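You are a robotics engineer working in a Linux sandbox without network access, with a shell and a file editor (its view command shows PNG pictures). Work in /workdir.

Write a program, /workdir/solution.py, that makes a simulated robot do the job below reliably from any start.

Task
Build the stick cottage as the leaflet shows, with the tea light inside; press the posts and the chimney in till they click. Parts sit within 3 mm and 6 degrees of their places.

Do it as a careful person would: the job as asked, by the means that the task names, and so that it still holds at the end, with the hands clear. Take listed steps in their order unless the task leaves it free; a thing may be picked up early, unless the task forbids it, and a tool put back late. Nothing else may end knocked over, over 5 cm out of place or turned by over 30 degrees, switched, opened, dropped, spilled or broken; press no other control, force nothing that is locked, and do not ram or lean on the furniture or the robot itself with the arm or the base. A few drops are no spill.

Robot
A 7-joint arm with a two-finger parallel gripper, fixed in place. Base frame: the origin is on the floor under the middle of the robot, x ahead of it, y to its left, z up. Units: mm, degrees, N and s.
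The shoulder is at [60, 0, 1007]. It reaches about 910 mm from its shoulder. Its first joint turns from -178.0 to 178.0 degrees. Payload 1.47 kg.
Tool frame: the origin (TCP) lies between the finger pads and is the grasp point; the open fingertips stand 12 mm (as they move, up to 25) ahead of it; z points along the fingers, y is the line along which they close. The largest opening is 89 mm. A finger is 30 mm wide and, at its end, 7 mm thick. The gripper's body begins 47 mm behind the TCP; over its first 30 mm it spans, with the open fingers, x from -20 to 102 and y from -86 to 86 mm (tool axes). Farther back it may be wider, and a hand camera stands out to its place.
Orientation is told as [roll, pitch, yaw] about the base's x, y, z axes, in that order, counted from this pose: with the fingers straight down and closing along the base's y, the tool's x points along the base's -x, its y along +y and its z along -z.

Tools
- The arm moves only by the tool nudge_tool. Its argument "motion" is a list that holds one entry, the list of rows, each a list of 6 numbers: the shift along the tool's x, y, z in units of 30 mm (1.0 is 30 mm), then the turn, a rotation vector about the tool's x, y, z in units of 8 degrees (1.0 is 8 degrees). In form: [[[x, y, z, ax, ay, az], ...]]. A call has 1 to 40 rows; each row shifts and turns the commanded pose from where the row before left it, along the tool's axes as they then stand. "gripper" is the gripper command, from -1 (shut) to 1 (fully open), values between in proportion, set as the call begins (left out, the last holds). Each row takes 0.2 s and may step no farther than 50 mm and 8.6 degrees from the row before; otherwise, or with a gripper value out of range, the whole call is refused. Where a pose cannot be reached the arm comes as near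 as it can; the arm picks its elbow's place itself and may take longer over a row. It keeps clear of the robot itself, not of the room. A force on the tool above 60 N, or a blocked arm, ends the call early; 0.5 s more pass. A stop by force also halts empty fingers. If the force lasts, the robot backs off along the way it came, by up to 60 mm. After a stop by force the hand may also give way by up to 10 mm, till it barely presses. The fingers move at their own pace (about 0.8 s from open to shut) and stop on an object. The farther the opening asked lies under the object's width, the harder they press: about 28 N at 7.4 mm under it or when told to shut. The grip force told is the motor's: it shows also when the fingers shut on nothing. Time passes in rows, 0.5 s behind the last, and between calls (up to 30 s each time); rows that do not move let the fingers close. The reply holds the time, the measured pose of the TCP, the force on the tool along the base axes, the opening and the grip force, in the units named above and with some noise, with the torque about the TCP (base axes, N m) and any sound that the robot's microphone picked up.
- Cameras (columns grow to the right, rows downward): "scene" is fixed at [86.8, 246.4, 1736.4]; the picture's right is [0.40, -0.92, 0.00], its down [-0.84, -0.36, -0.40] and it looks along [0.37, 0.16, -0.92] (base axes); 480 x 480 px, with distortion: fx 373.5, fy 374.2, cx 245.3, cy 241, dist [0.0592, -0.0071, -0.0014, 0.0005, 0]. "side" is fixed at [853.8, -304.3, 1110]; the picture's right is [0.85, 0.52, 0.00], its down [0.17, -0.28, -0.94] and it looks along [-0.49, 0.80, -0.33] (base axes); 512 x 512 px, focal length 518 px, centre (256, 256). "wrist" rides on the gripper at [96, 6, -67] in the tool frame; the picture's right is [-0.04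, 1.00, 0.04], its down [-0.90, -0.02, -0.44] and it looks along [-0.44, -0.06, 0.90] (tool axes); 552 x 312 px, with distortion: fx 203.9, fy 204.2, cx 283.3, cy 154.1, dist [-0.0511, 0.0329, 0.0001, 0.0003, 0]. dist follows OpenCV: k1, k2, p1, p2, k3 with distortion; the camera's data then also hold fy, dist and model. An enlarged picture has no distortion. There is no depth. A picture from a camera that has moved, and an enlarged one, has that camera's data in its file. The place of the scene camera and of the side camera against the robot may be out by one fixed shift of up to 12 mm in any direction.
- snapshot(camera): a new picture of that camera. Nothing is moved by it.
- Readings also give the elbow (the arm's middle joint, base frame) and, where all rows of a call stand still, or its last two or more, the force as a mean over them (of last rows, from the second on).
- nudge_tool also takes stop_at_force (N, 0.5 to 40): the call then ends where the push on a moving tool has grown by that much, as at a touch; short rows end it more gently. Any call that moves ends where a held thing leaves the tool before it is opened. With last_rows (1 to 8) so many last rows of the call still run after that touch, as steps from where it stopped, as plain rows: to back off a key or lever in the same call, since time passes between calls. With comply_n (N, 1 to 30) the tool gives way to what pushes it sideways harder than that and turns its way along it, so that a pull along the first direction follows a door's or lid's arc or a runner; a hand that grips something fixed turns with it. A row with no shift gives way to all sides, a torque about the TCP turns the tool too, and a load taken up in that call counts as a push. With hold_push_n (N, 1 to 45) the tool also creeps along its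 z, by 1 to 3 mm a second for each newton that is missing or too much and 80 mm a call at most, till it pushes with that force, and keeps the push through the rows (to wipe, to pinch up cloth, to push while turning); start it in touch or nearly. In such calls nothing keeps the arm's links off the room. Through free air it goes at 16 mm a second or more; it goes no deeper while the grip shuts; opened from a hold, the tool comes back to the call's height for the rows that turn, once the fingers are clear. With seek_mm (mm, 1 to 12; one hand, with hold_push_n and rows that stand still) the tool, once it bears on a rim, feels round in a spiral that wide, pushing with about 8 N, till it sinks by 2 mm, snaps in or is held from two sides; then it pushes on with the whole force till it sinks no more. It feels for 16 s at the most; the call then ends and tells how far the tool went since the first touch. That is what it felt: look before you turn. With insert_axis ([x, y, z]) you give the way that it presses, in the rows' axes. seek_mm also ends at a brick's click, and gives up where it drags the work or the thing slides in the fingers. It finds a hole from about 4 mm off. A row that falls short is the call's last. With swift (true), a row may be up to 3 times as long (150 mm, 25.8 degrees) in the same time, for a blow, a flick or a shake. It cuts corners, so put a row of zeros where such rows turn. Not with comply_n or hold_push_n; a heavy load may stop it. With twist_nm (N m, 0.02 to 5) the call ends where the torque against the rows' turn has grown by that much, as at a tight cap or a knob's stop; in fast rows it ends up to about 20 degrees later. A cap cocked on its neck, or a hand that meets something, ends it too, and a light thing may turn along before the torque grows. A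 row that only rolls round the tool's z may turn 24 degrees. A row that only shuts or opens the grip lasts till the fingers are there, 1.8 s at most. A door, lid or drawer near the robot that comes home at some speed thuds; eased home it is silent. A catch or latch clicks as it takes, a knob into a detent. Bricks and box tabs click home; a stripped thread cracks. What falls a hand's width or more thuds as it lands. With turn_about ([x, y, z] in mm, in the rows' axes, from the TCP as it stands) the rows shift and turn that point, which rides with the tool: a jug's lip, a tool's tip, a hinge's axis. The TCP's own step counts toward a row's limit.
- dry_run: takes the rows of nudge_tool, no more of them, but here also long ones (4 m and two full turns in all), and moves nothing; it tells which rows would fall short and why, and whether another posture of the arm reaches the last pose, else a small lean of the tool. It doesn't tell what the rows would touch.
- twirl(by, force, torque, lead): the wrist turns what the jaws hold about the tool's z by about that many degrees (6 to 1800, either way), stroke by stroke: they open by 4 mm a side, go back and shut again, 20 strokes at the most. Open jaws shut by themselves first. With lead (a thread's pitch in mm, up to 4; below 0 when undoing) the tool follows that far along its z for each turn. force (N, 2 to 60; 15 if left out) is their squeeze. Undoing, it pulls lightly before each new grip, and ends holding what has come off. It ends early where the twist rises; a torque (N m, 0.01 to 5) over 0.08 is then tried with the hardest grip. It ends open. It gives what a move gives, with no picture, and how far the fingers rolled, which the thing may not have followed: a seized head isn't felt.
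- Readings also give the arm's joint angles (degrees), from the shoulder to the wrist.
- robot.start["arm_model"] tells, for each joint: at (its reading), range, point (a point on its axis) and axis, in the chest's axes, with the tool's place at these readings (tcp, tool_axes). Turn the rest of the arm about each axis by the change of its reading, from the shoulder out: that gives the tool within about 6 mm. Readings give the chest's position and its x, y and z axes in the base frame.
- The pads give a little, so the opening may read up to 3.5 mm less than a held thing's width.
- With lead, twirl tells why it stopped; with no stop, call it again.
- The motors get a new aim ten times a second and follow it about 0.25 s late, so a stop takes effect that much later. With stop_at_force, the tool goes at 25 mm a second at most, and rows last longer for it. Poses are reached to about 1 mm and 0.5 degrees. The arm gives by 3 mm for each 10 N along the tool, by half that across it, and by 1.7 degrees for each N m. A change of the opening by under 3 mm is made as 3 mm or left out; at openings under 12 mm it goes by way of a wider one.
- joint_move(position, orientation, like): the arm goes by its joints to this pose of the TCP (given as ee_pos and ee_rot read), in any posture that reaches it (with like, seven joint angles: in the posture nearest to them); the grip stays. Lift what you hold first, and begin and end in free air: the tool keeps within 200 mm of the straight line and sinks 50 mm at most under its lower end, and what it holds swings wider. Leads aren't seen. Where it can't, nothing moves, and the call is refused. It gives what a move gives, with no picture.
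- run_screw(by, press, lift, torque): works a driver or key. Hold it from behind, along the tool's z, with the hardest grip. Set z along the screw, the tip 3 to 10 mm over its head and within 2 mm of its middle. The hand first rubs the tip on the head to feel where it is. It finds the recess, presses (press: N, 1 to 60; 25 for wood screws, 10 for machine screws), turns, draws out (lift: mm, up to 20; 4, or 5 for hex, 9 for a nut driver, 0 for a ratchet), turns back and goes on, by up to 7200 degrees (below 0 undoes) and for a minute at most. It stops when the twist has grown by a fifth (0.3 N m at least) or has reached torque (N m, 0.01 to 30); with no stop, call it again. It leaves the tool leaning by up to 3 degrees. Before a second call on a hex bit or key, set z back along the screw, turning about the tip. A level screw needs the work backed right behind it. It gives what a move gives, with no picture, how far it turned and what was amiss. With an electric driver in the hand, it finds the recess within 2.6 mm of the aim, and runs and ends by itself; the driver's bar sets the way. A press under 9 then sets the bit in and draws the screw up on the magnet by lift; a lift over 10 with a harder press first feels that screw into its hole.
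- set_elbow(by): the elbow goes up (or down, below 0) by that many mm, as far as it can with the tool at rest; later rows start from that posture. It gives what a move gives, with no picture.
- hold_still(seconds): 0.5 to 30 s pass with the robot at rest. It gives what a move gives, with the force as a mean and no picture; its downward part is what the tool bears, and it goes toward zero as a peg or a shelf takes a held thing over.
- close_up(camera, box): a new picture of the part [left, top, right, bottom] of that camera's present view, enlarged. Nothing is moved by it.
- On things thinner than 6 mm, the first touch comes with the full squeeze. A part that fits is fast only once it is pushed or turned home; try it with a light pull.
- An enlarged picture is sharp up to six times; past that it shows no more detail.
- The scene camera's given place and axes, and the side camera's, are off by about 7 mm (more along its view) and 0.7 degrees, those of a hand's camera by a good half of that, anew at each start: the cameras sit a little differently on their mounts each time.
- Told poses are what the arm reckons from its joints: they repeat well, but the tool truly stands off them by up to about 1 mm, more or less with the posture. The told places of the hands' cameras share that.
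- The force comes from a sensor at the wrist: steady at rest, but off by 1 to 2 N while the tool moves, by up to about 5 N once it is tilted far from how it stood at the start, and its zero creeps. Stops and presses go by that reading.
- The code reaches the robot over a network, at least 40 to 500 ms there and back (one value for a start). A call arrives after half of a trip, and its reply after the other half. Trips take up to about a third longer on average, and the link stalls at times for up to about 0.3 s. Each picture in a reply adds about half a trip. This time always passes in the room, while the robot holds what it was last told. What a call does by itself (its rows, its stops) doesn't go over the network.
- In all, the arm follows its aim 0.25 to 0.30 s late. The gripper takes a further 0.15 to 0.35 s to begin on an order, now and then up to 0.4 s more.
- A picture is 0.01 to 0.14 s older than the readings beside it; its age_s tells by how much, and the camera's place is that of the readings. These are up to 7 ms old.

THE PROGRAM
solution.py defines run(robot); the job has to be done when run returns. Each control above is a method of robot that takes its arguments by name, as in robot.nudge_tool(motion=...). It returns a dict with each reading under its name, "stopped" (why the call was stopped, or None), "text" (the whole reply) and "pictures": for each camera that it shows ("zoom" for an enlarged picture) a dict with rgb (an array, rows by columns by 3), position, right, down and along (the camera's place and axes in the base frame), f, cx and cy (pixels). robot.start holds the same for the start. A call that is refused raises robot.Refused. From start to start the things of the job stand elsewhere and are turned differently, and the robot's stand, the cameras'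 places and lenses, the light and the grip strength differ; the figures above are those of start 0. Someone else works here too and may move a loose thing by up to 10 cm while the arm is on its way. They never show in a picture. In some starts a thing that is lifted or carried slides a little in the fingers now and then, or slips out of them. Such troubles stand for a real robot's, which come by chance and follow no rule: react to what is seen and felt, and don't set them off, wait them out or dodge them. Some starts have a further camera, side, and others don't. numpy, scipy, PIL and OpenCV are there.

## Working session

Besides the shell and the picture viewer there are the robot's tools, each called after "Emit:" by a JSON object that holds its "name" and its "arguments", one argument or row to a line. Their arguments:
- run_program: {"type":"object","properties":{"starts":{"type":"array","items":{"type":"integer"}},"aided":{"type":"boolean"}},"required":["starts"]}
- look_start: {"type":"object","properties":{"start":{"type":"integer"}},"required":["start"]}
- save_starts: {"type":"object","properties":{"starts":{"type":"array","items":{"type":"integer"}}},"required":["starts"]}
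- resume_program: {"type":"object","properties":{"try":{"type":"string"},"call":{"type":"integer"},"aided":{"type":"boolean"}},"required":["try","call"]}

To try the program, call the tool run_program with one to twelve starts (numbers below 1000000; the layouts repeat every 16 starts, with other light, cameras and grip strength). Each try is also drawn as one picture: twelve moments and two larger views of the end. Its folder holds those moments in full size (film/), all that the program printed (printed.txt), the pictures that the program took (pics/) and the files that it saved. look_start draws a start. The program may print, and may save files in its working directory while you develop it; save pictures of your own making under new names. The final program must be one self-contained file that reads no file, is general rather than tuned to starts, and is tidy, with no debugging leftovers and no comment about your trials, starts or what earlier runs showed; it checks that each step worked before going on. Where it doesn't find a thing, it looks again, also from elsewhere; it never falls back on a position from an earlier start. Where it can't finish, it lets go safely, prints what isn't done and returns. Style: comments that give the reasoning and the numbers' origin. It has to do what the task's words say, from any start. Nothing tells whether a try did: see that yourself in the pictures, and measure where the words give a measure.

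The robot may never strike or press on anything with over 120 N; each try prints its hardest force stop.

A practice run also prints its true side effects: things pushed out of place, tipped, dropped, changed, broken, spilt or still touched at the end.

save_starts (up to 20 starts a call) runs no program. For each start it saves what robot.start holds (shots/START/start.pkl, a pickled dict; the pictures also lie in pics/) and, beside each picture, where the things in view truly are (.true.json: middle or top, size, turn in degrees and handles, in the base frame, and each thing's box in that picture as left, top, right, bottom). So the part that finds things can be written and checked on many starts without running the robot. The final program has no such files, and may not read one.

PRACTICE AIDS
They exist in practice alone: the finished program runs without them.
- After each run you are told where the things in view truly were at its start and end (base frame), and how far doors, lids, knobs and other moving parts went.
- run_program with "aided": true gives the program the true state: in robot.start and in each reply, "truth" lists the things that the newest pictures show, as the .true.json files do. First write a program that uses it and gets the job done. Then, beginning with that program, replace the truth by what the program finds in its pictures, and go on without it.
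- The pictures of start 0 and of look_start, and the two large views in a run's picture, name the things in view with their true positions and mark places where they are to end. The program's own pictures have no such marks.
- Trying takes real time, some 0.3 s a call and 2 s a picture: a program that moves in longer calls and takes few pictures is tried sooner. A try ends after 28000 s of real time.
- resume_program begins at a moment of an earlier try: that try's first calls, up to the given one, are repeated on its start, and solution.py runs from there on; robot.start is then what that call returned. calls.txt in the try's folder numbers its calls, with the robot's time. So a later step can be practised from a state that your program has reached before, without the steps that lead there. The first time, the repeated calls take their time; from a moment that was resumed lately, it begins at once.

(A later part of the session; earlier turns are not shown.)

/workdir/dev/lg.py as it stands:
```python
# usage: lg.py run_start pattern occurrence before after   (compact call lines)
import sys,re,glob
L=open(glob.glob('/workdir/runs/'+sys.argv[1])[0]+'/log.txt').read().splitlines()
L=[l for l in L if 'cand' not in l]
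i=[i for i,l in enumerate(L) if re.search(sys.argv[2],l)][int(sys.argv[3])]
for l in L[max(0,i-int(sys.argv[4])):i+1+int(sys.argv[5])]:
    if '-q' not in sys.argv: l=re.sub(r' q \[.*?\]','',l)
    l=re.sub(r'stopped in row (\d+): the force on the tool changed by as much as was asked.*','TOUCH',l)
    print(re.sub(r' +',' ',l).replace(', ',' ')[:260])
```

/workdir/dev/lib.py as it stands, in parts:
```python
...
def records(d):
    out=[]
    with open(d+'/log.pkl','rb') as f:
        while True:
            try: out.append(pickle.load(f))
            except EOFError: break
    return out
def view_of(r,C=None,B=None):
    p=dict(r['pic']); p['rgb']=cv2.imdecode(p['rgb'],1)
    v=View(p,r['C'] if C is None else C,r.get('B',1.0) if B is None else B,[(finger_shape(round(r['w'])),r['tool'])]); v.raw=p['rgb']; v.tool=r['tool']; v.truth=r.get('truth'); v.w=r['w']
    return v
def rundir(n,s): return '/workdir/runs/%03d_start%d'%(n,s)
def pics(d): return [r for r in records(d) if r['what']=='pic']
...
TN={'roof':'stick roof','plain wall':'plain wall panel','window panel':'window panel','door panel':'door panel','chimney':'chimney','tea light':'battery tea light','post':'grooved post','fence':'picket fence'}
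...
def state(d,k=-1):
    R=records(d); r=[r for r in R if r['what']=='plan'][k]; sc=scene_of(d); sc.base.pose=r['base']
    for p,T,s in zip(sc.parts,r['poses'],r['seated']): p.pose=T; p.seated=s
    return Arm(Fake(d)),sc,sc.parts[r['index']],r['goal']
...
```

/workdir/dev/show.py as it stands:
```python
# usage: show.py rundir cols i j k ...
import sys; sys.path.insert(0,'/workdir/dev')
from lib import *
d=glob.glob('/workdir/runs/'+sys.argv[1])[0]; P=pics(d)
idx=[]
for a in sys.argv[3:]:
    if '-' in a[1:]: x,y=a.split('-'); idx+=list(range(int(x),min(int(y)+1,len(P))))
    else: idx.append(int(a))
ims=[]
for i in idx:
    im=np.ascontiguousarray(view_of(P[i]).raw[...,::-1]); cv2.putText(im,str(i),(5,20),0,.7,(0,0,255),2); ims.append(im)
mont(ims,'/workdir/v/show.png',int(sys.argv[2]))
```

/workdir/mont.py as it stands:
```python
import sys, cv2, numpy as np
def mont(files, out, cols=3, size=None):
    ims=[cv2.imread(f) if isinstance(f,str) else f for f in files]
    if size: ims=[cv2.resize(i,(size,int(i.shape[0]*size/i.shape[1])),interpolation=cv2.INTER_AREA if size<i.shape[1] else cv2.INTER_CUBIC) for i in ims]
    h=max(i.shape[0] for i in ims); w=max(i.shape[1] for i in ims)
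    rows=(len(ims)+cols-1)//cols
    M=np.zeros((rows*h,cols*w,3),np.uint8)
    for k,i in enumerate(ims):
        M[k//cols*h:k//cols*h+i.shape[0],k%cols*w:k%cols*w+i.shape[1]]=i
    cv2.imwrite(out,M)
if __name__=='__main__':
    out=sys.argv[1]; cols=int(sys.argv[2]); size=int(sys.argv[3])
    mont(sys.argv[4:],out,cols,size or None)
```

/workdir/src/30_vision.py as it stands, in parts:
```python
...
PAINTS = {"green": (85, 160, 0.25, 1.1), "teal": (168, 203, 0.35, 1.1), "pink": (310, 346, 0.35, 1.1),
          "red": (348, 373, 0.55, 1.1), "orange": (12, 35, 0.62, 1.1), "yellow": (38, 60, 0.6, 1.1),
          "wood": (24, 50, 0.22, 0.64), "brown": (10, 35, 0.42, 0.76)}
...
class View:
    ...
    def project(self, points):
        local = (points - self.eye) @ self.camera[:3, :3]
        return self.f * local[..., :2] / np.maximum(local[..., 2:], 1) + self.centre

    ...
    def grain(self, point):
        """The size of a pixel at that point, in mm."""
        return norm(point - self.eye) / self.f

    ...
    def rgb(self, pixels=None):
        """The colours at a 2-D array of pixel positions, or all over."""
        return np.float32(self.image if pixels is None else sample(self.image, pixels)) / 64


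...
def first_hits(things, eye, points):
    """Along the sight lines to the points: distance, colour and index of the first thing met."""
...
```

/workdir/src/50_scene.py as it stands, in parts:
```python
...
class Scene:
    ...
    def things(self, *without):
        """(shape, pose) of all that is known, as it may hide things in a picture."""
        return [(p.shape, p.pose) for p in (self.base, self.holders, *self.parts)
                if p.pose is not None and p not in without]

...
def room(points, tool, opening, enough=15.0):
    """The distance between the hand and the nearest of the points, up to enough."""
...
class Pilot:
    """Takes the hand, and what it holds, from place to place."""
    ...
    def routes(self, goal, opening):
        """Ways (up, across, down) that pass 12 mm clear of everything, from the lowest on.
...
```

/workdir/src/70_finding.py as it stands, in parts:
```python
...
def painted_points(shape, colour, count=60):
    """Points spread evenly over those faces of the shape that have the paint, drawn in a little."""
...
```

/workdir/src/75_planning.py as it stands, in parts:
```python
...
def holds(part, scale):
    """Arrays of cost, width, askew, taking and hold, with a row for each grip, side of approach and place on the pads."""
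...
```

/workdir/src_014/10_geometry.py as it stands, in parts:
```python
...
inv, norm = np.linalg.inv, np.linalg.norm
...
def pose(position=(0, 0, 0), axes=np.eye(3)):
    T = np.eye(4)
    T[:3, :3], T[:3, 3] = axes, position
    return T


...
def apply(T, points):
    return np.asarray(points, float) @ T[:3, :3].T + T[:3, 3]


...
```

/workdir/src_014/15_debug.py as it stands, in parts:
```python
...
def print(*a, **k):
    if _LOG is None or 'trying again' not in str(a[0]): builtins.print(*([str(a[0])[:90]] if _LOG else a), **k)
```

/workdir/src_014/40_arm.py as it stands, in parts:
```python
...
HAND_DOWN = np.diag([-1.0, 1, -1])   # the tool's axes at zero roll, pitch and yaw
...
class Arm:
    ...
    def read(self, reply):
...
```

View /workdir/v/a.png

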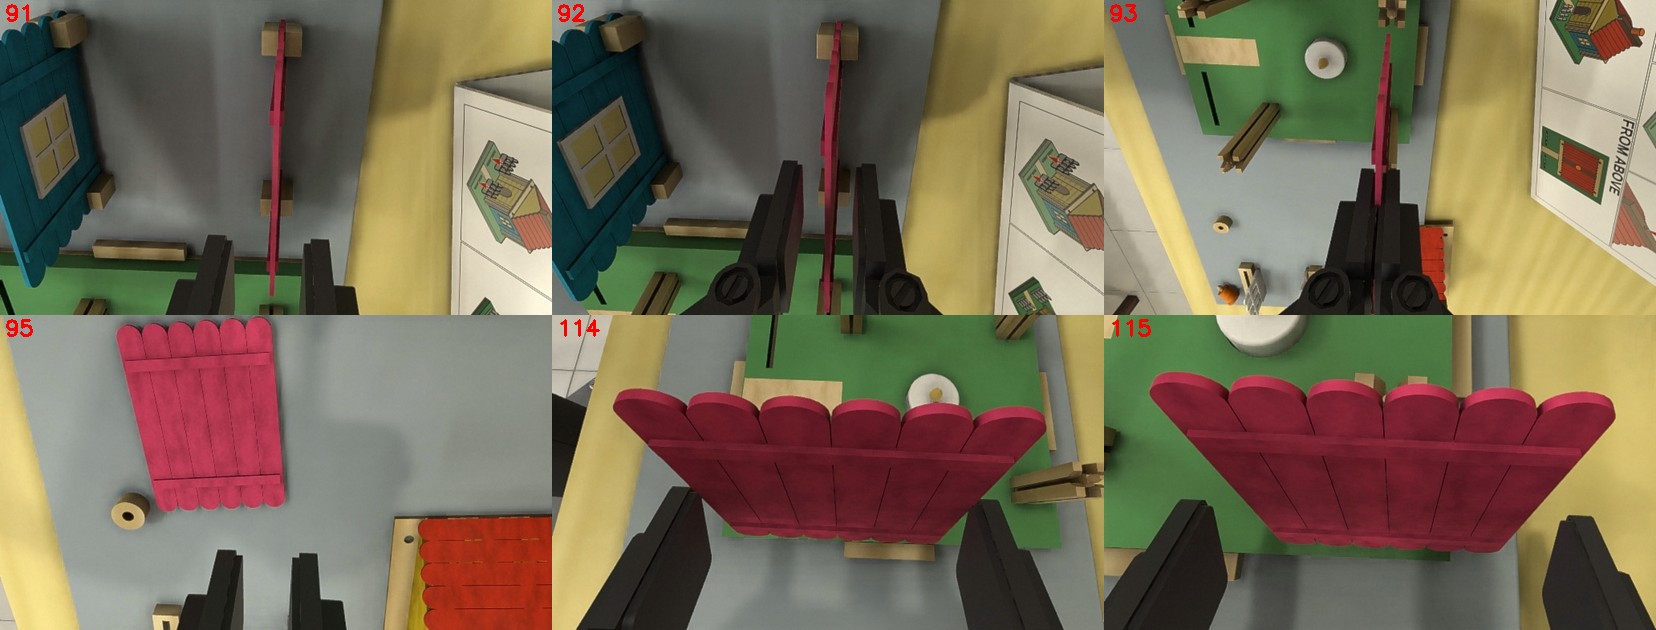

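View /workdir/v/b.png

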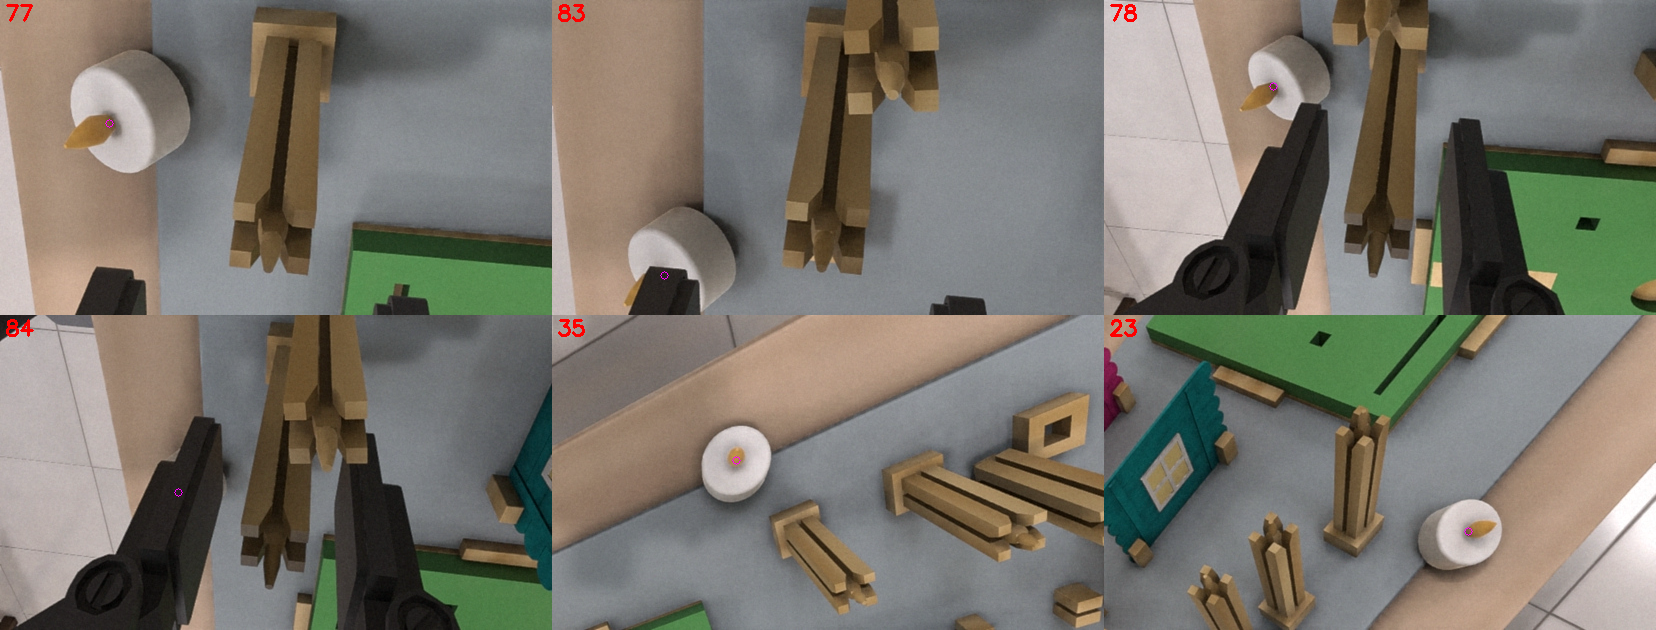

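```bash
cd /workdir && export OMP_NUM_THREADS=1 OPENBLAS_NUM_THREADS=1 && python3 dev/lg.py 017_start209 'STEP door' 0 0 175 | tail -n +54 | grep -v -E '^ pic|out of reach' | cut -c1-150 | head -75; cat > /tmp/a.py <<'E'
import sys; sys.path.insert(0,'/workdir/dev')
from lib import *
P=pics(rundir(17,209)); last=None
for p in P[:260]:
    for t in p['truth'] or []:
        if t['name']=='door panel' and (t['centre'],t['tilt'])!=last: last=(t['centre'],t['tilt']); print(p['n'],t['centre'],t['tilt'],t['yaw'])
E
python3 /tmp/a.py; python3 dev/show.py 017_start209 3 158 159 160 161 178 195
```

```text
host [ 0.61 0.02 -0. 0. -0. 0.03] 0.61
 .462 t797/848 [443.9 315.1 895.5] [0.8 31.9 133.1] F [0.9 1.8 1.8] w 74.90 
 .463 t805/856 [442.7 313.7 813.1] [1.1 31.5 132.8] F [0.9 1.9 2.4] w 74.90 TOUCH
lowered [-0.7 -1.43 0.19]
 .464 t807/858 [442.7 313.8 813.1] [1.1 31.5 132.8] F [0.9 1.8 2. ] w 84.80 
 .466 t809/860 [443.1 314.7 868.3] [1.1 31.5 132.8] F [0.8 1.7 1.7] w 84.80 
confirm [-0.26 -1.22 -0.38 1.04 -0.14 -1.12] 0.90
 shown 0.97
 shown 0.96
PLAN door panel True 38.53 slant 48.40 44.98 askew 3.00 short 0 w 2.28
 .472 t819/869 [431.7 260.9 865.6] [-22.4 44.1 -151.8] F [-0.8 -1.2 -2.7] w 19.80 
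confirm [-1.85 -0.46 0.05 0.09 -0.33 0.21] 0.14
 shown 0.20
MISHAP the door panel isn't where it was
 .474 t822/871 [441.5 249.7 917.7] [-22.4 44.0 -151.7] F [-0.8 -1. -3.2] w 19.80 
 .476 t826/874 [437.2 374.0 944.3] [0.6 -7.4 -77.7] F [-0. 0.2 -0.1] w 89.00 
 .482 t833/879 [382.0 292.8 944.6] [0.1 -6.9 7.7] F [ 0.2 0. -0.6] w 89.00 
 .488 t840/884 [434.3 148.6 898.4] [27.8 38.6 -45.0] F [-1.5 -2.1 -2.8] w 89.00 
 .495 t847/890 [567.3 196.9 899.0] [-28.2 38.6 -95.0] F [-1.7 -2.5 -1.5] w 89.00 
searched door panel 0.76 [430.51 319.56 796.71]
sits [ 4.89 -12.95 3.86] 99.76
PLAN door panel True 39.05 slant 57.78 44.98 askew 0.00 short 0 w 2.28
 .504 t858/900 [429.0 259.5 846.5] [-50.9 32.6 -170.7] F [-1.4 -2. -3.5] w 19.80 
confirm [ 0.06 -0.01 -0. 0.01 0.01 0.16] 0.03
 shown 0.01
MISHAP the door panel isn't where it was
 .506 t861/902 [453.2 232.7 888.7] [-50.9 32.6 -170.7] F [-1.6 -2.1 -3.3] w 19.80 
 .509 t867/905 [411.9 389.7 944.2] [-0.3 -7.1 -74.3] F [0.5 0.4 0.2] w 89.00 
 .515 t874/910 [360.2 305.1 943.8] [0.2 -7.3 10.5] F [ 0. 0.1 -1.1] w 89.00 
 .521 t881/915 [421.0 164.4 898.5] [28.3 38.3 -41.5] F [-1.7 -2. -2.9] w 89.00 
 .528 t888/920 [549.7 220.3 898.4] [-28.5 38.6 -91.8] F [-1.8 -2.4 -1.5] w 89.00 
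searched door panel 0.74 [424.19 333.05 778.45]
sits [ -1.43 0.53 -14.41] 92.12
PLAN door panel False 45.75 slant 51.83 19.74 askew 15.00 short 0 w 2.28
 .537 t907/941 [420.7 260.9 821.1] [-51.5 5.8 -151.3] F [-2.5 -3.1 0.2] w 19.80 
confirm [ 0.54 0.22 -0.1 0.12 -0.33 0.43] 0.52
 shown 0.96
 .539 t909/944 [416.5 271.7 812.7] [-51.5 5.9 -150.8] F [-1.8 -3.1 0.6] w 20.50 
 .540 t910/947 [414.8 275.8 807.9] [-51.3 6.0 -151.0] F [-3.1 -2.3 -0.1] w 20.80 TOUCH
MISHAP the hand met something on its way to the door panel
 .541 t912/950 [432.3 236.4 842.2] [-51.4 6.0 -150.9] F [-2. -2.7 -2.4] w 19.80 
 .544 t919/954 [403.7 401.0 943.9] [0.0 -7.0 -72.6] F [ 0.1 -0.1 0.3] w 89.00 
 .550 t926/959 [354.9 317.7 943.9] [0.1 -7.2 12.4] F [-0.1 -0.4 -1. ] w 89.00 
 .556 t932/963 [419.7 177.3 899.1] [28.2 38.3 -40.1] F [-1.6 -2.4 -3. ] w 89.00 
 .563 t939/968 [547.3 237.3 898.7] [-28.5 38.4 -90.4] F [-2.2 -2.9 -1.6] w 89.00 
searched door panel 0.73 [424.52 332.39 778.47]
sits [ -1.1 -0.12 -14.39] 92.23
PLAN door panel False 45.08 slant 51.82 19.74 askew 15.00 short 0 w 2.28
 .572 t957/988 [421.9 260.3 821.2] [-51.7 6.0 -150.8] F [-1.9 -2.9 0. ] w 20.50 
confirm [ 0.5 0.09 -0.1 0.14 -0.31 0.08] 0.53
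 shown 0.91
 .574 t959/991 [418.0 270.7 812.1] [-51.7 6.0 -150.3] F [-2.4 -3.4 0.8] w 21.10 
 .575 t961/993 [414.1 277.1 807.0] [-51.7 6.0 -150.2] F [-3.7 -3.1 1.3] w 21.10 TOUCH
MISHAP the hand met something on its way to the door panel
 .576 t963/996 [432.8 237.2 841.2] [-51.7 5.9 -150.3] F [-2.3 -3. -2.3] w 20.50 
 .579 t969/999 [403.7 401.6 943.2] [0.2 -7.2 -72.9] F [ 0. -0.1 -0. ] w 88.30 
0 [212.0, 558.0, 778.0] 0 24.0
105 [219.0, 534.0, 756.0] 89 46.0
122 [217.0, 535.0, 761.0] 62 45.0
123 [216.0, 537.0, 756.0] 89 47.0
158 [454.0, 304.0, 908.0] 90 -47.0
159 [452.0, 304.0, 896.0] 90 -47.0
160 [452.0, 302.0, 808.0] 90 -48.0
162 [430.0, 320.0, 796.0] 90 -47.0
179 [424.0, 333.0, 778.0] 90 -48.0
197 [425.0, 333.0, 778.0] 90 -47.0
214 [425.0, 332.0, 778.0] 90 -47.0
231 [424.0, 333.0, 778.0] 90 -47.0
248 [424.0, 332.0, 778.0] 90 -47.0
```

View /workdir/v/show.png

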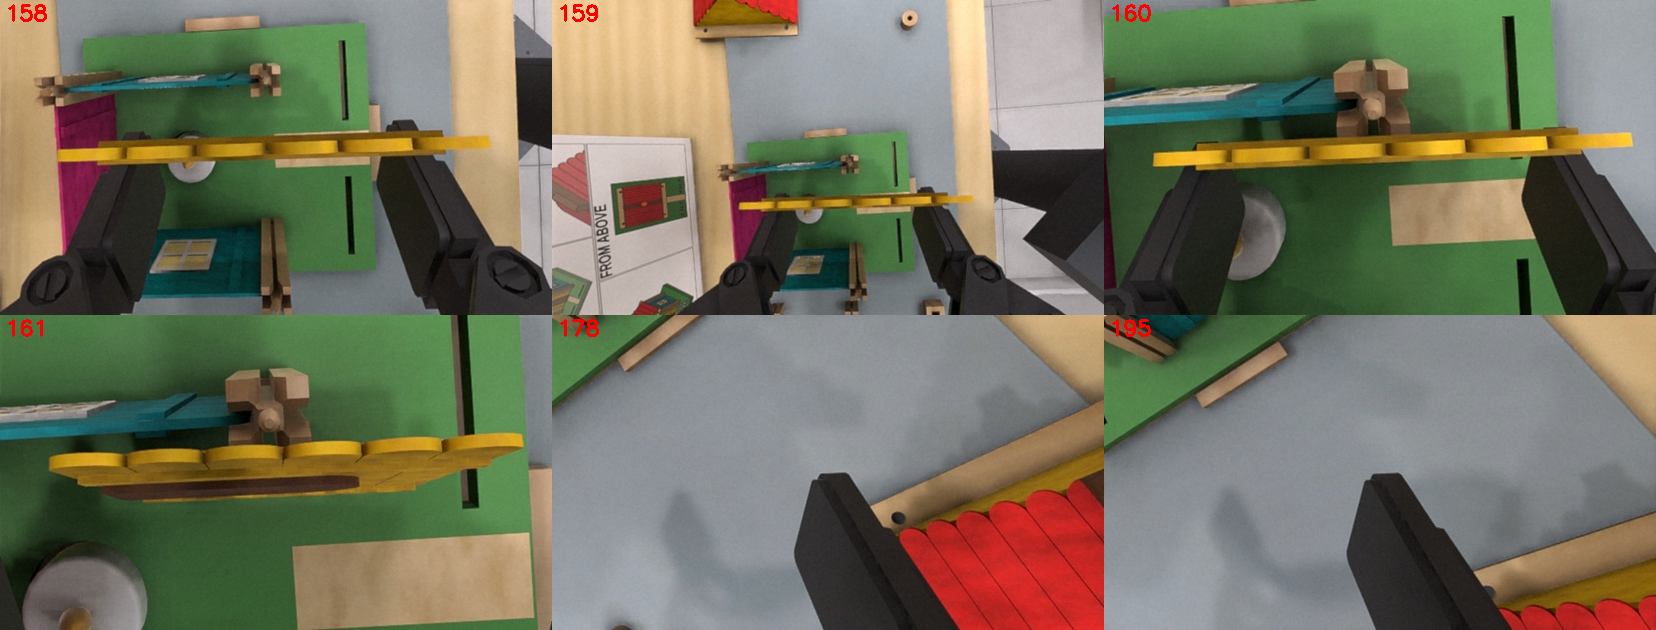

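```bash
cd /workdir && export OMP_NUM_THREADS=1 OPENBLAS_NUM_THREADS=1 && cat > /tmp/a.py <<'E'
import sys,re; sys.path.insert(0,'/workdir/dev')
from lib import *
for d in sorted(glob.glob('/workdir/runs/01[67]_*')):
    L=open(d+'/log.txt').read().splitlines(); P=None; t=0; act=None
    for l in L:
        m=re.match(r' +\.(\d+) t(\d+)',l)
        if m: t=int(m.group(2))
        m=re.match(r'PLAN (plain wall|window panel|door panel) False',l)
        if m:
            if act: print(*act[2])
            act=[m.group(1),0,[d[-12:],m.group(1)[:3]]]; P=P or pics(d)
        m=re.match(r' +pic (\d+)',l)
        if m and act:
            act[1]+=1; p=P[int(m.group(1))]
            if act[1]>=5:
                T=[x for x in p['truth'] if x['name']==TN[act[0]]]
                if T:
                    x=min(T,key=lambda x:norm(x['centre']-(p['tool'][:3,3] if act[1]==5 else c0)))
                    if act[1]==5: c0=np.array(x['centre']); t0=t
                    act[2].append('t%d %s'%(t-t0,(x['centre']-c0).astype(int)))
            if act[1]==8: print(*act[2]); act=None
        if act and l.startswith('MISHAP'):
            if act[1]>=5: print(*act[2],l[:50])
            act=None
E
python3 /tmp/a.py
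cat > dev/hues.py <<'E'
import sys; sys.path.insert(0,'/workdir/dev')
from lib import *
out={}
for d in sorted(glob.glob('/workdir/runs/01[4-7]_*')):
    if '016' in d: continue
    R=records(d); P=[r for r in R if r['what']=='pic']; k=[r for r in R if r['what']=='scene'][0]['at']
    arm,sc,part,goal=state(d,0); V=[view_of(p) for p in P[k:k+48:1]]; row=[]
    for colour in ('pink','red','teal','yellow','orange','green','wood'):
        px=[]
        for v in V:
            if norm(v.eye-sc.kit[:3,3])>900: continue
            parts=[p for p in sc.parts if p.kind.colour==colour] if colour!='green' else [sc.base]
            for p in parts:
                pts=apply(p.pose,painted_points(p.shape,colour)); q=v.project(pts); ok=v.holds(q,2)
                if ok.sum()<10 or v.grain(p.middle)>.9: continue
                c=first_hits(sc.things()+v.hand,v.eye,pts[ok])[1]
                px.append(v.rgb(q[ok][None])[0][c==colour])
        h,s,_=cv2.cvtColor(np.vstack(px)[None],cv2.COLOR_RGB2HSV)[0].T; mid=sum(PAINTS[colour][:2])/2; h=(h-mid+180)%360-180+mid
        row.append('%s %d/%d/%d s%.2f/%.2f'%(colour[:2],*np.percentile(h,[15,50,85]),*np.percentile(s,[25,85])))
    print(d[-12:].replace('_start',':'),' '.join(row),flush=True)
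E
python3 dev/hues.py
```

```text
016_start102 pla t0 [0 0 0] t2 [0 0 0] t13 [0 0 0] t17 [0 0 0]
016_start104 doo t0 [0 0 0] t2 [0 0 0] t8 [0 0 0] t12 [0 0 0]
/016_start98 pla t0 [0 0 0] t2 [0 0 0] t9 [ 14  -1 -18] t12 [ 14  -1 -18]
/016_start98 pla t0 [0 0 0] t2 [0 0 0] t8 [0 0 0] t11 [0 0 0]
017_start209 win t0 [0 0 0] t2 [0 0 0]
017_start209 win t0 [0 0 0] t2 [0 0 0] t8 [0 0 0] t13 [0 0 0]
017_start209 doo t0 [0 0 0] t2 [0 0 0] t12 [-22  18 -12] MISHAP the door panel isn't where it was
s/014:0 pi 331/333/340 s0.70/0.78 re 358/359/360 s0.75/0.80 te 182/184/185 s0.76/0.91 ye 42/43/44 s0.81/0.90 or 24/25/26 s0.80/0.89 gr 114/116/117 s0.42/0.45 wo 34/35/37 s0.38/0.50
s/014:1 pi 330/331/339 s0.69/0.78 re 351/352/353 s0.77/0.81 te 178/183/185 s0.64/0.87 ye 42/43/44 s0.79/0.88 or 15/17/19 s0.63/0.75 gr 112/114/115 s0.43/0.45 wo 32/34/36 s0.36/0.46
/014:11 pi 337/338/346 s0.65/0.75 re 359/360/360 s0.76/0.80 te 185/190/191 s0.69/0.85 ye 44/46/48 s0.74/0.87 or 22/24/26 s0.77/0.86 gr 109/111/112 s0.45/0.47 wo 37/38/40 s0.37/0.49
/014:13 pi 334/336/343 s0.69/0.81 re 358/358/358 s0.79/0.81 te 181/185/187 s0.63/0.94 ye 43/44/45 s0.91/0.97 or 17/21/24 s0.74/0.84 gr 114/116/117 s0.43/0.45 wo 35/36/38 s0.43/0.54
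/014:14 pi 331/332/338 s0.77/0.83 re 357/358/359 s0.77/0.83 te 179/183/185 s0.77/0.94 ye 40/43/45 s0.82/0.94 or 15/17/19 s0.79/0.88 gr 106/107/108 s0.47/0.50 wo 33/35/37 s0.39/0.54
/014:15 pi 337/338/346 s0.69/0.82 re 366/366/367 s0.86/0.91 te 183/187/188 s0.80/0.96 ye 44/45/46 s0.90/0.99 or 19/20/21 s0.85/0.92 gr 115/116/117 s0.43/0.45 wo 36/38/39 s0.42/0.54
s/014:2 pi 337/338/346 s0.75/0.78 re 361/361/361 s0.80/0.83 te 186/190/191 s0.77/0.91 ye 45/47/48 s0.83/0.94 or 20/21/22 s0.80/0.91 gr 112/114/115 s0.41/0.43 wo 34/36/38 s0.39/0.54
s/014:3 pi 332/333/340 s0.70/0.75 re 358/359/359 s0.77/0.80 te 181/184/186 s0.64/0.83 ye 42/43/44 s0.71/0.85 or 21/23/25 s0.75/0.86 gr 112/113/114 s0.39/0.41 wo 30/31/33 s0.38/0.49
s/014:4 pi 330/331/332 s0.68/0.77 re 362/362/364 s0.73/0.78 te 180/183/185 s0.62/0.84 ye 41/43/44 s0.77/0.85 or 20/22/24 s0.76/0.86 gr 109/111/112 s0.40/0.43 wo 35/36/38 s0.36/0.49
s/014:6 pi 341/341/351 s0.69/0.79 re 360/361/362 s0.77/0.82 te 189/192/193 s0.75/0.92 ye 47/48/50 s0.82/0.99 or 25/27/28 s0.87/0.96 gr 114/115/117 s0.40/0.43 wo 38/40/41 s0.42/0.55
s/014:7 pi 334/335/342 s0.70/0.78 re 366/367/368 s0.79/0.86 te 181/185/187 s0.66/0.90 ye 43/45/46 s0.80/0.90 or 25/26/27 s0.80/0.89 gr 120/121/123 s0.36/0.38 wo 35/36/38 s0.39/0.50
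s/014:9 pi 329/330/337 s0.73/0.79 re 356/356/357 s0.78/0.82 te 177/181/182 s0.69/0.89 ye 40/42/43 s0.82/0.88 or 18/19/20 s0.79/0.85 gr 106/108/109 s0.44/0.47 wo 33/35/37 s0.39/0.50
015:100 pi 334/335/336 s0.72/0.79 re 354/355/356 s0.80/0.84 te 183/185/186 s0.69/0.90 ye 42/43/44 s0.83/0.92 or 16/18/19 s0.77/0.85 gr 113/114/116 s0.41/0.43 wo 34/36/38 s0.42/0.54
015:101 pi 340/341/349 s0.69/0.74 re 364/365/365 s0.77/0.82 te 189/191/193 s0.62/0.85 ye 47/48/49 s0.77/0.89 or 24/26/27 s0.83/0.89 gr 110/112/113 s0.40/0.42 wo 33/34/36 s0.35/0.44
015:102 pi 330/331/338 s0.70/0.77 re 359/360/361 s0.76/0.81 te 180/183/184 s0.66/0.85 ye 42/43/44 s0.74/0.84 or 21/22/23 s0.76/0.85 gr 109/111/112 s0.43/0.46 wo 29/31/33 s0.35/0.46
015:104 pi 331/333/340 s0.75/0.81 re 357/358/358 s0.82/0.85 te 180/183/185 s0.71/0.91 ye 40/42/44 s0.83/0.91 or 19/21/23 s0.83/0.91 gr 106/108/109 s0.48/0.51 wo 33/35/37 s0.40/0.53
015:105 pi 337/338/346 s0.74/0.81 re 359/359/360 s0.80/0.85 te 186/189/190 s0.81/0.94 ye 44/46/47 s0.90/0.99 or 20/21/22 s0.82/0.88 gr 110/111/112 s0.43/0.46 wo 35/37/39 s0.42/0.54
015:107 pi 332/334/342 s0.71/0.82 re 363/364/364 s0.83/0.87 te 180/185/187 s0.66/0.94 ye 41/44/46 s0.81/0.95 or 23/25/26 s0.87/0.95 gr 109/110/111 s0.45/0.47 wo 32/33/35 s0.38/0.49
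015:108 pi 337/338/344 s0.70/0.77 re 360/360/361 s0.78/0.81 te 187/190/191 s0.70/0.88 ye 45/46/47 s0.86/0.91 or 20/23/24 s0.74/0.86 gr 111/112/113 s0.41/0.43 wo 34/36/38 s0.39/0.50
015:109 pi 335/336/343 s0.73/0.82 re 355/356/356 s0.80/0.83 te 181/186/187 s0.68/0.96 ye 43/44/45 s0.94/0.99 or 19/22/26 s0.77/0.87 gr 107/108/109 s0.50/0.54 wo 32/33/35 s0.40/0.51
/015:98 pi 330/332/338 s0.70/0.77 re 360/361/361 s0.76/0.79 te 179/184/185 s0.65/0.86 ye 41/43/44 s0.76/0.86 or 19/20/21 s0.80/0.91 gr 112/113/114 s0.40/0.43 wo 30/32/34 s0.37/0.49
/015:99 pi 340/341/349 s0.69/0.77 re 358/359/360 s0.76/0.79 te 188/191/193 s0.66/0.88 ye 46/48/49 s0.79/0.94 or 24/27/28 s0.79/0.91 gr 113/115/116 s0.41/0.44 wo 34/36/38 s0.38/0.51
017:200 pi 333/334/341 s0.76/0.82 re 357/357/358 s0.81/0.84 te 182/185/186 s0.72/0.94 ye 42/44/45 s0.87/0.95 or 19/21/23 s0.79/0.88 gr 112/113/114 s0.45/0.47 wo 32/33/35 s0.44/0.58
017:201 pi 341/342/350 s0.75/0.83 re 368/368/369 s0.91/0.95 te 189/192/194 s0.77/0.97 ye 46/47/48 s0.92/0.99 or 25/26/28 s0.91/0.99 gr 112/114/115 s0.48/0.51 wo 34/36/38 s0.41/0.55
017:202 pi 336/337/345 s0.71/0.79 re 357/357/358 s0.78/0.83 te 185/189/190 s0.67/0.91 ye 45/46/48 s0.84/0.93 or 21/22/23 s0.77/0.85 gr 118/119/121 s0.38/0.41 wo 34/36/38 s0.35/0.47
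017:203 pi 338/339/346 s0.72/0.76 re 356/357/357 s0.76/0.80 te 185/189/191 s0.65/0.89 ye 45/46/48 s0.77/0.91 or 20/21/23 s0.82/0.92 gr 109/110/112 s0.44/0.46 wo 35/36/38 s0.38/0.49
017:204 pi 343/343/350 s0.71/0.77 re 364/364/365 s0.85/0.87 te 189/194/195 s0.73/0.90 ye 48/49/50 s0.88/0.96 or 24/27/29 s0.81/0.96 gr 114/115/117 s0.41/0.43 wo 36/38/40 s0.39/0.51
017:205 pi 335/336/343 s0.64/0.75 re 363/364/364 s0.78/0.81 te 183/187/189 s0.61/0.84 ye 44/46/47 s0.82/0.87 or 23/26/29 s0.72/0.84 gr 115/117/118 s0.39/0.42 wo 32/34/36 s0.36/0.49
017:206 pi 341/342/348 s0.69/0.76 re 356/357/358 s0.74/0.78 te 189/192/193 s0.70/0.87 ye 44/48/49 s0.79/0.90 or 22/23/25 s0.80/0.91 gr 116/118/119 s0.37/0.40 wo 32/34/35 s0.38/0.52
017:207 pi 337/339/347 s0.67/0.80 re 359/360/361 s0.78/0.83 te 184/189/190 s0.72/0.93 ye 45/46/47 s0.86/0.98 or 24/25/26 s0.86/0.94 gr 114/115/117 s0.40/0.43 wo 33/34/36 s0.40/0.52
017:208 pi 330/331/338 s0.71/0.79 re 361/362/363 s0.80/0.86 te 180/182/183 s0.72/0.89 ye 41/42/43 s0.79/0.88 or 22/23/24 s0.76/0.86 gr 115/116/118 s0.41/0.44 wo 35/37/40 s0.40/0.53
017:209 pi 332/333/340 s0.70/0.78 re 360/361/362 s0.79/0.85 te 180/185/186 s0.58/0.88 ye 42/43/44 s0.82/0.90 or 21/24/25 s0.78/0.89 gr 112/113/114 s0.43/0.46 wo 29/30/32 s0.38/0.49
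017:210 pi 334/335/343 s0.71/0.78 re 362/362/363 s0.85/0.88 te 181/187/189 s0.65/0.88 ye 43/44/46 s0.82/0.92 or 22/23/24 s0.79/0.93 gr 110/111/113 s0.46/0.49 wo 35/36/38 s0.39/0.53
017:211 pi 343/344/352 s0.66/0.73 re 368/369/369 s0.86/0.88 te 191/194/195 s0.64/0.84 ye 48/50/51 s0.72/0.89 or 27/28/30 s0.81/0.95 gr 116/119/120 s0.39/0.41 wo 36/38/40 s0.36/0.49
```

```bash
cd /workdir && export OMP_NUM_THREADS=1 OPENBLAS_NUM_THREADS=1 && cat > dev/way.py <<'E'
# way.py run start call : replay the route that ended with this call
import sys,re; sys.path.insert(0,'/workdir/dev')
from lib import *
def calls(d):
    out={}; k=-1
    for l in open(d+'/log.txt'):
        k+=l.startswith('PLAN')
        m=re.match(r' +\.(\d+) t(\d+)/\d+ (\[.*?\]) (\[.*?\]) F .* w ([\d.]+) q (\[.*?\])',l)
        if m: out[int(m.group(1))]=(pose(eval(m.group(3)),Rotation.from_euler('xyz',eval(m.group(4)),True).as_matrix()@HAND_DOWN),float(m.group(5)),np.array(eval(m.group(6)),float),k)
    return out
if __name__=='__main__':
  for a in sys.argv[1:]:
    n,s,c=map(int,a.split(':')); d=rundir(n,s); C=calls(d); p=max(k for k in C if k<c)
    arm,sc,part,goal=state(d,C[c][3]); arm.tool=arm.aim=C[p][0]; arm.opening=C[p][1]; arm.joints=C[p][2]
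    way=next(Pilot(arm,sc).routes(C[c][0],max(C[p][1],C[c][1]))); pts=apply(part.pose,part.shape.skin)
    print(a,part.name,'top',pts[:,2].max(),C[p][2],C[c][2])
    for T in [arm.aim]+way: print('  ',T[:3,3].round(),'%.0f %.0f'%(room(pts,T,C[p][1],60),room(pts,T,C[c][1],60)),end=';')
    print()
E
python3 dev/way.py 17:209:472 17:209:504; grep -n -E "^(47[0-2]|50[1-4])\b" runs/017_start209/calls.txt | cut -c1-300; python3 dev/show.py 017_start209 3 162 179 196
```

```text
17:209:472 door panel top 861.170486408383 [ 75.  18. -26. 116. -28.  56. 115.] [  44.   -3.  -11.  147.  115.   20. -114.]
   [443. 315. 868.] 11 0;   [443. 315. 883.] 21 8;   [443. 314. 883.] 20 7;   [443. 311. 883.] 18 5;   [442. 309. 883.] 17 4;   [442. 307. 883.] 19 3;   [441. 305. 883.] 19 1;   [441. 302. 883.] 17 0;   [440. 300. 883.] 16 0;   [440. 298. 883.] 15 0;   [439. 295. 883.] 14 0;   [438. 292. 883.] 13 0;   [438. 289. 883.] 14 0;   [437. 286. 883.] 15 0;   [436. 283. 883.] 16 0;   [436. 280. 883.] 18 0;   [435. 277. 883.] 20 0;   [434. 273. 883.] 23 0;   [434. 270. 883.] 27 0;   [433. 266. 883.] 32 0;   [432. 263. 883.] 38 4;   [432. 261. 883.] 40 6;   [432. 261. 866.] 39 6;
17:209:504 door panel top 838.0848299446016 [  25.   39.  -28.   83.   52.   96. -108.] [ 39.   3. -20. 148. 103.  47. -95.]
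   [567. 197. 899.] 60 60;   [567. 197. 899.] 60 60;   [561. 200. 899.] 60 60;   [548. 205. 899.] 60 60;   [535. 211. 899.] 60 60;   [522. 217. 899.] 60 60;   [508. 224. 899.] 60 60;   [493. 230. 899.] 60 60;   [479. 237. 899.] 60 56;   [464. 243. 899.] 60 48;   [450. 250. 899.] 55 39;   [436. 256. 899.] 41 30;   [429. 260. 899.] 36 29;   [429. 260. 873.] 31 4;   [429. 260. 846.] 43 8;
470:470 813.0 s set_elbow
471:471 813.4 s dry_run
472:472 819.0 s nudge_tool
501:501 851.7 s dry_run
502:502 853.0 s set_elbow
503:503 853.4 s dry_run
504:504 858.1 s nudge_tool
```

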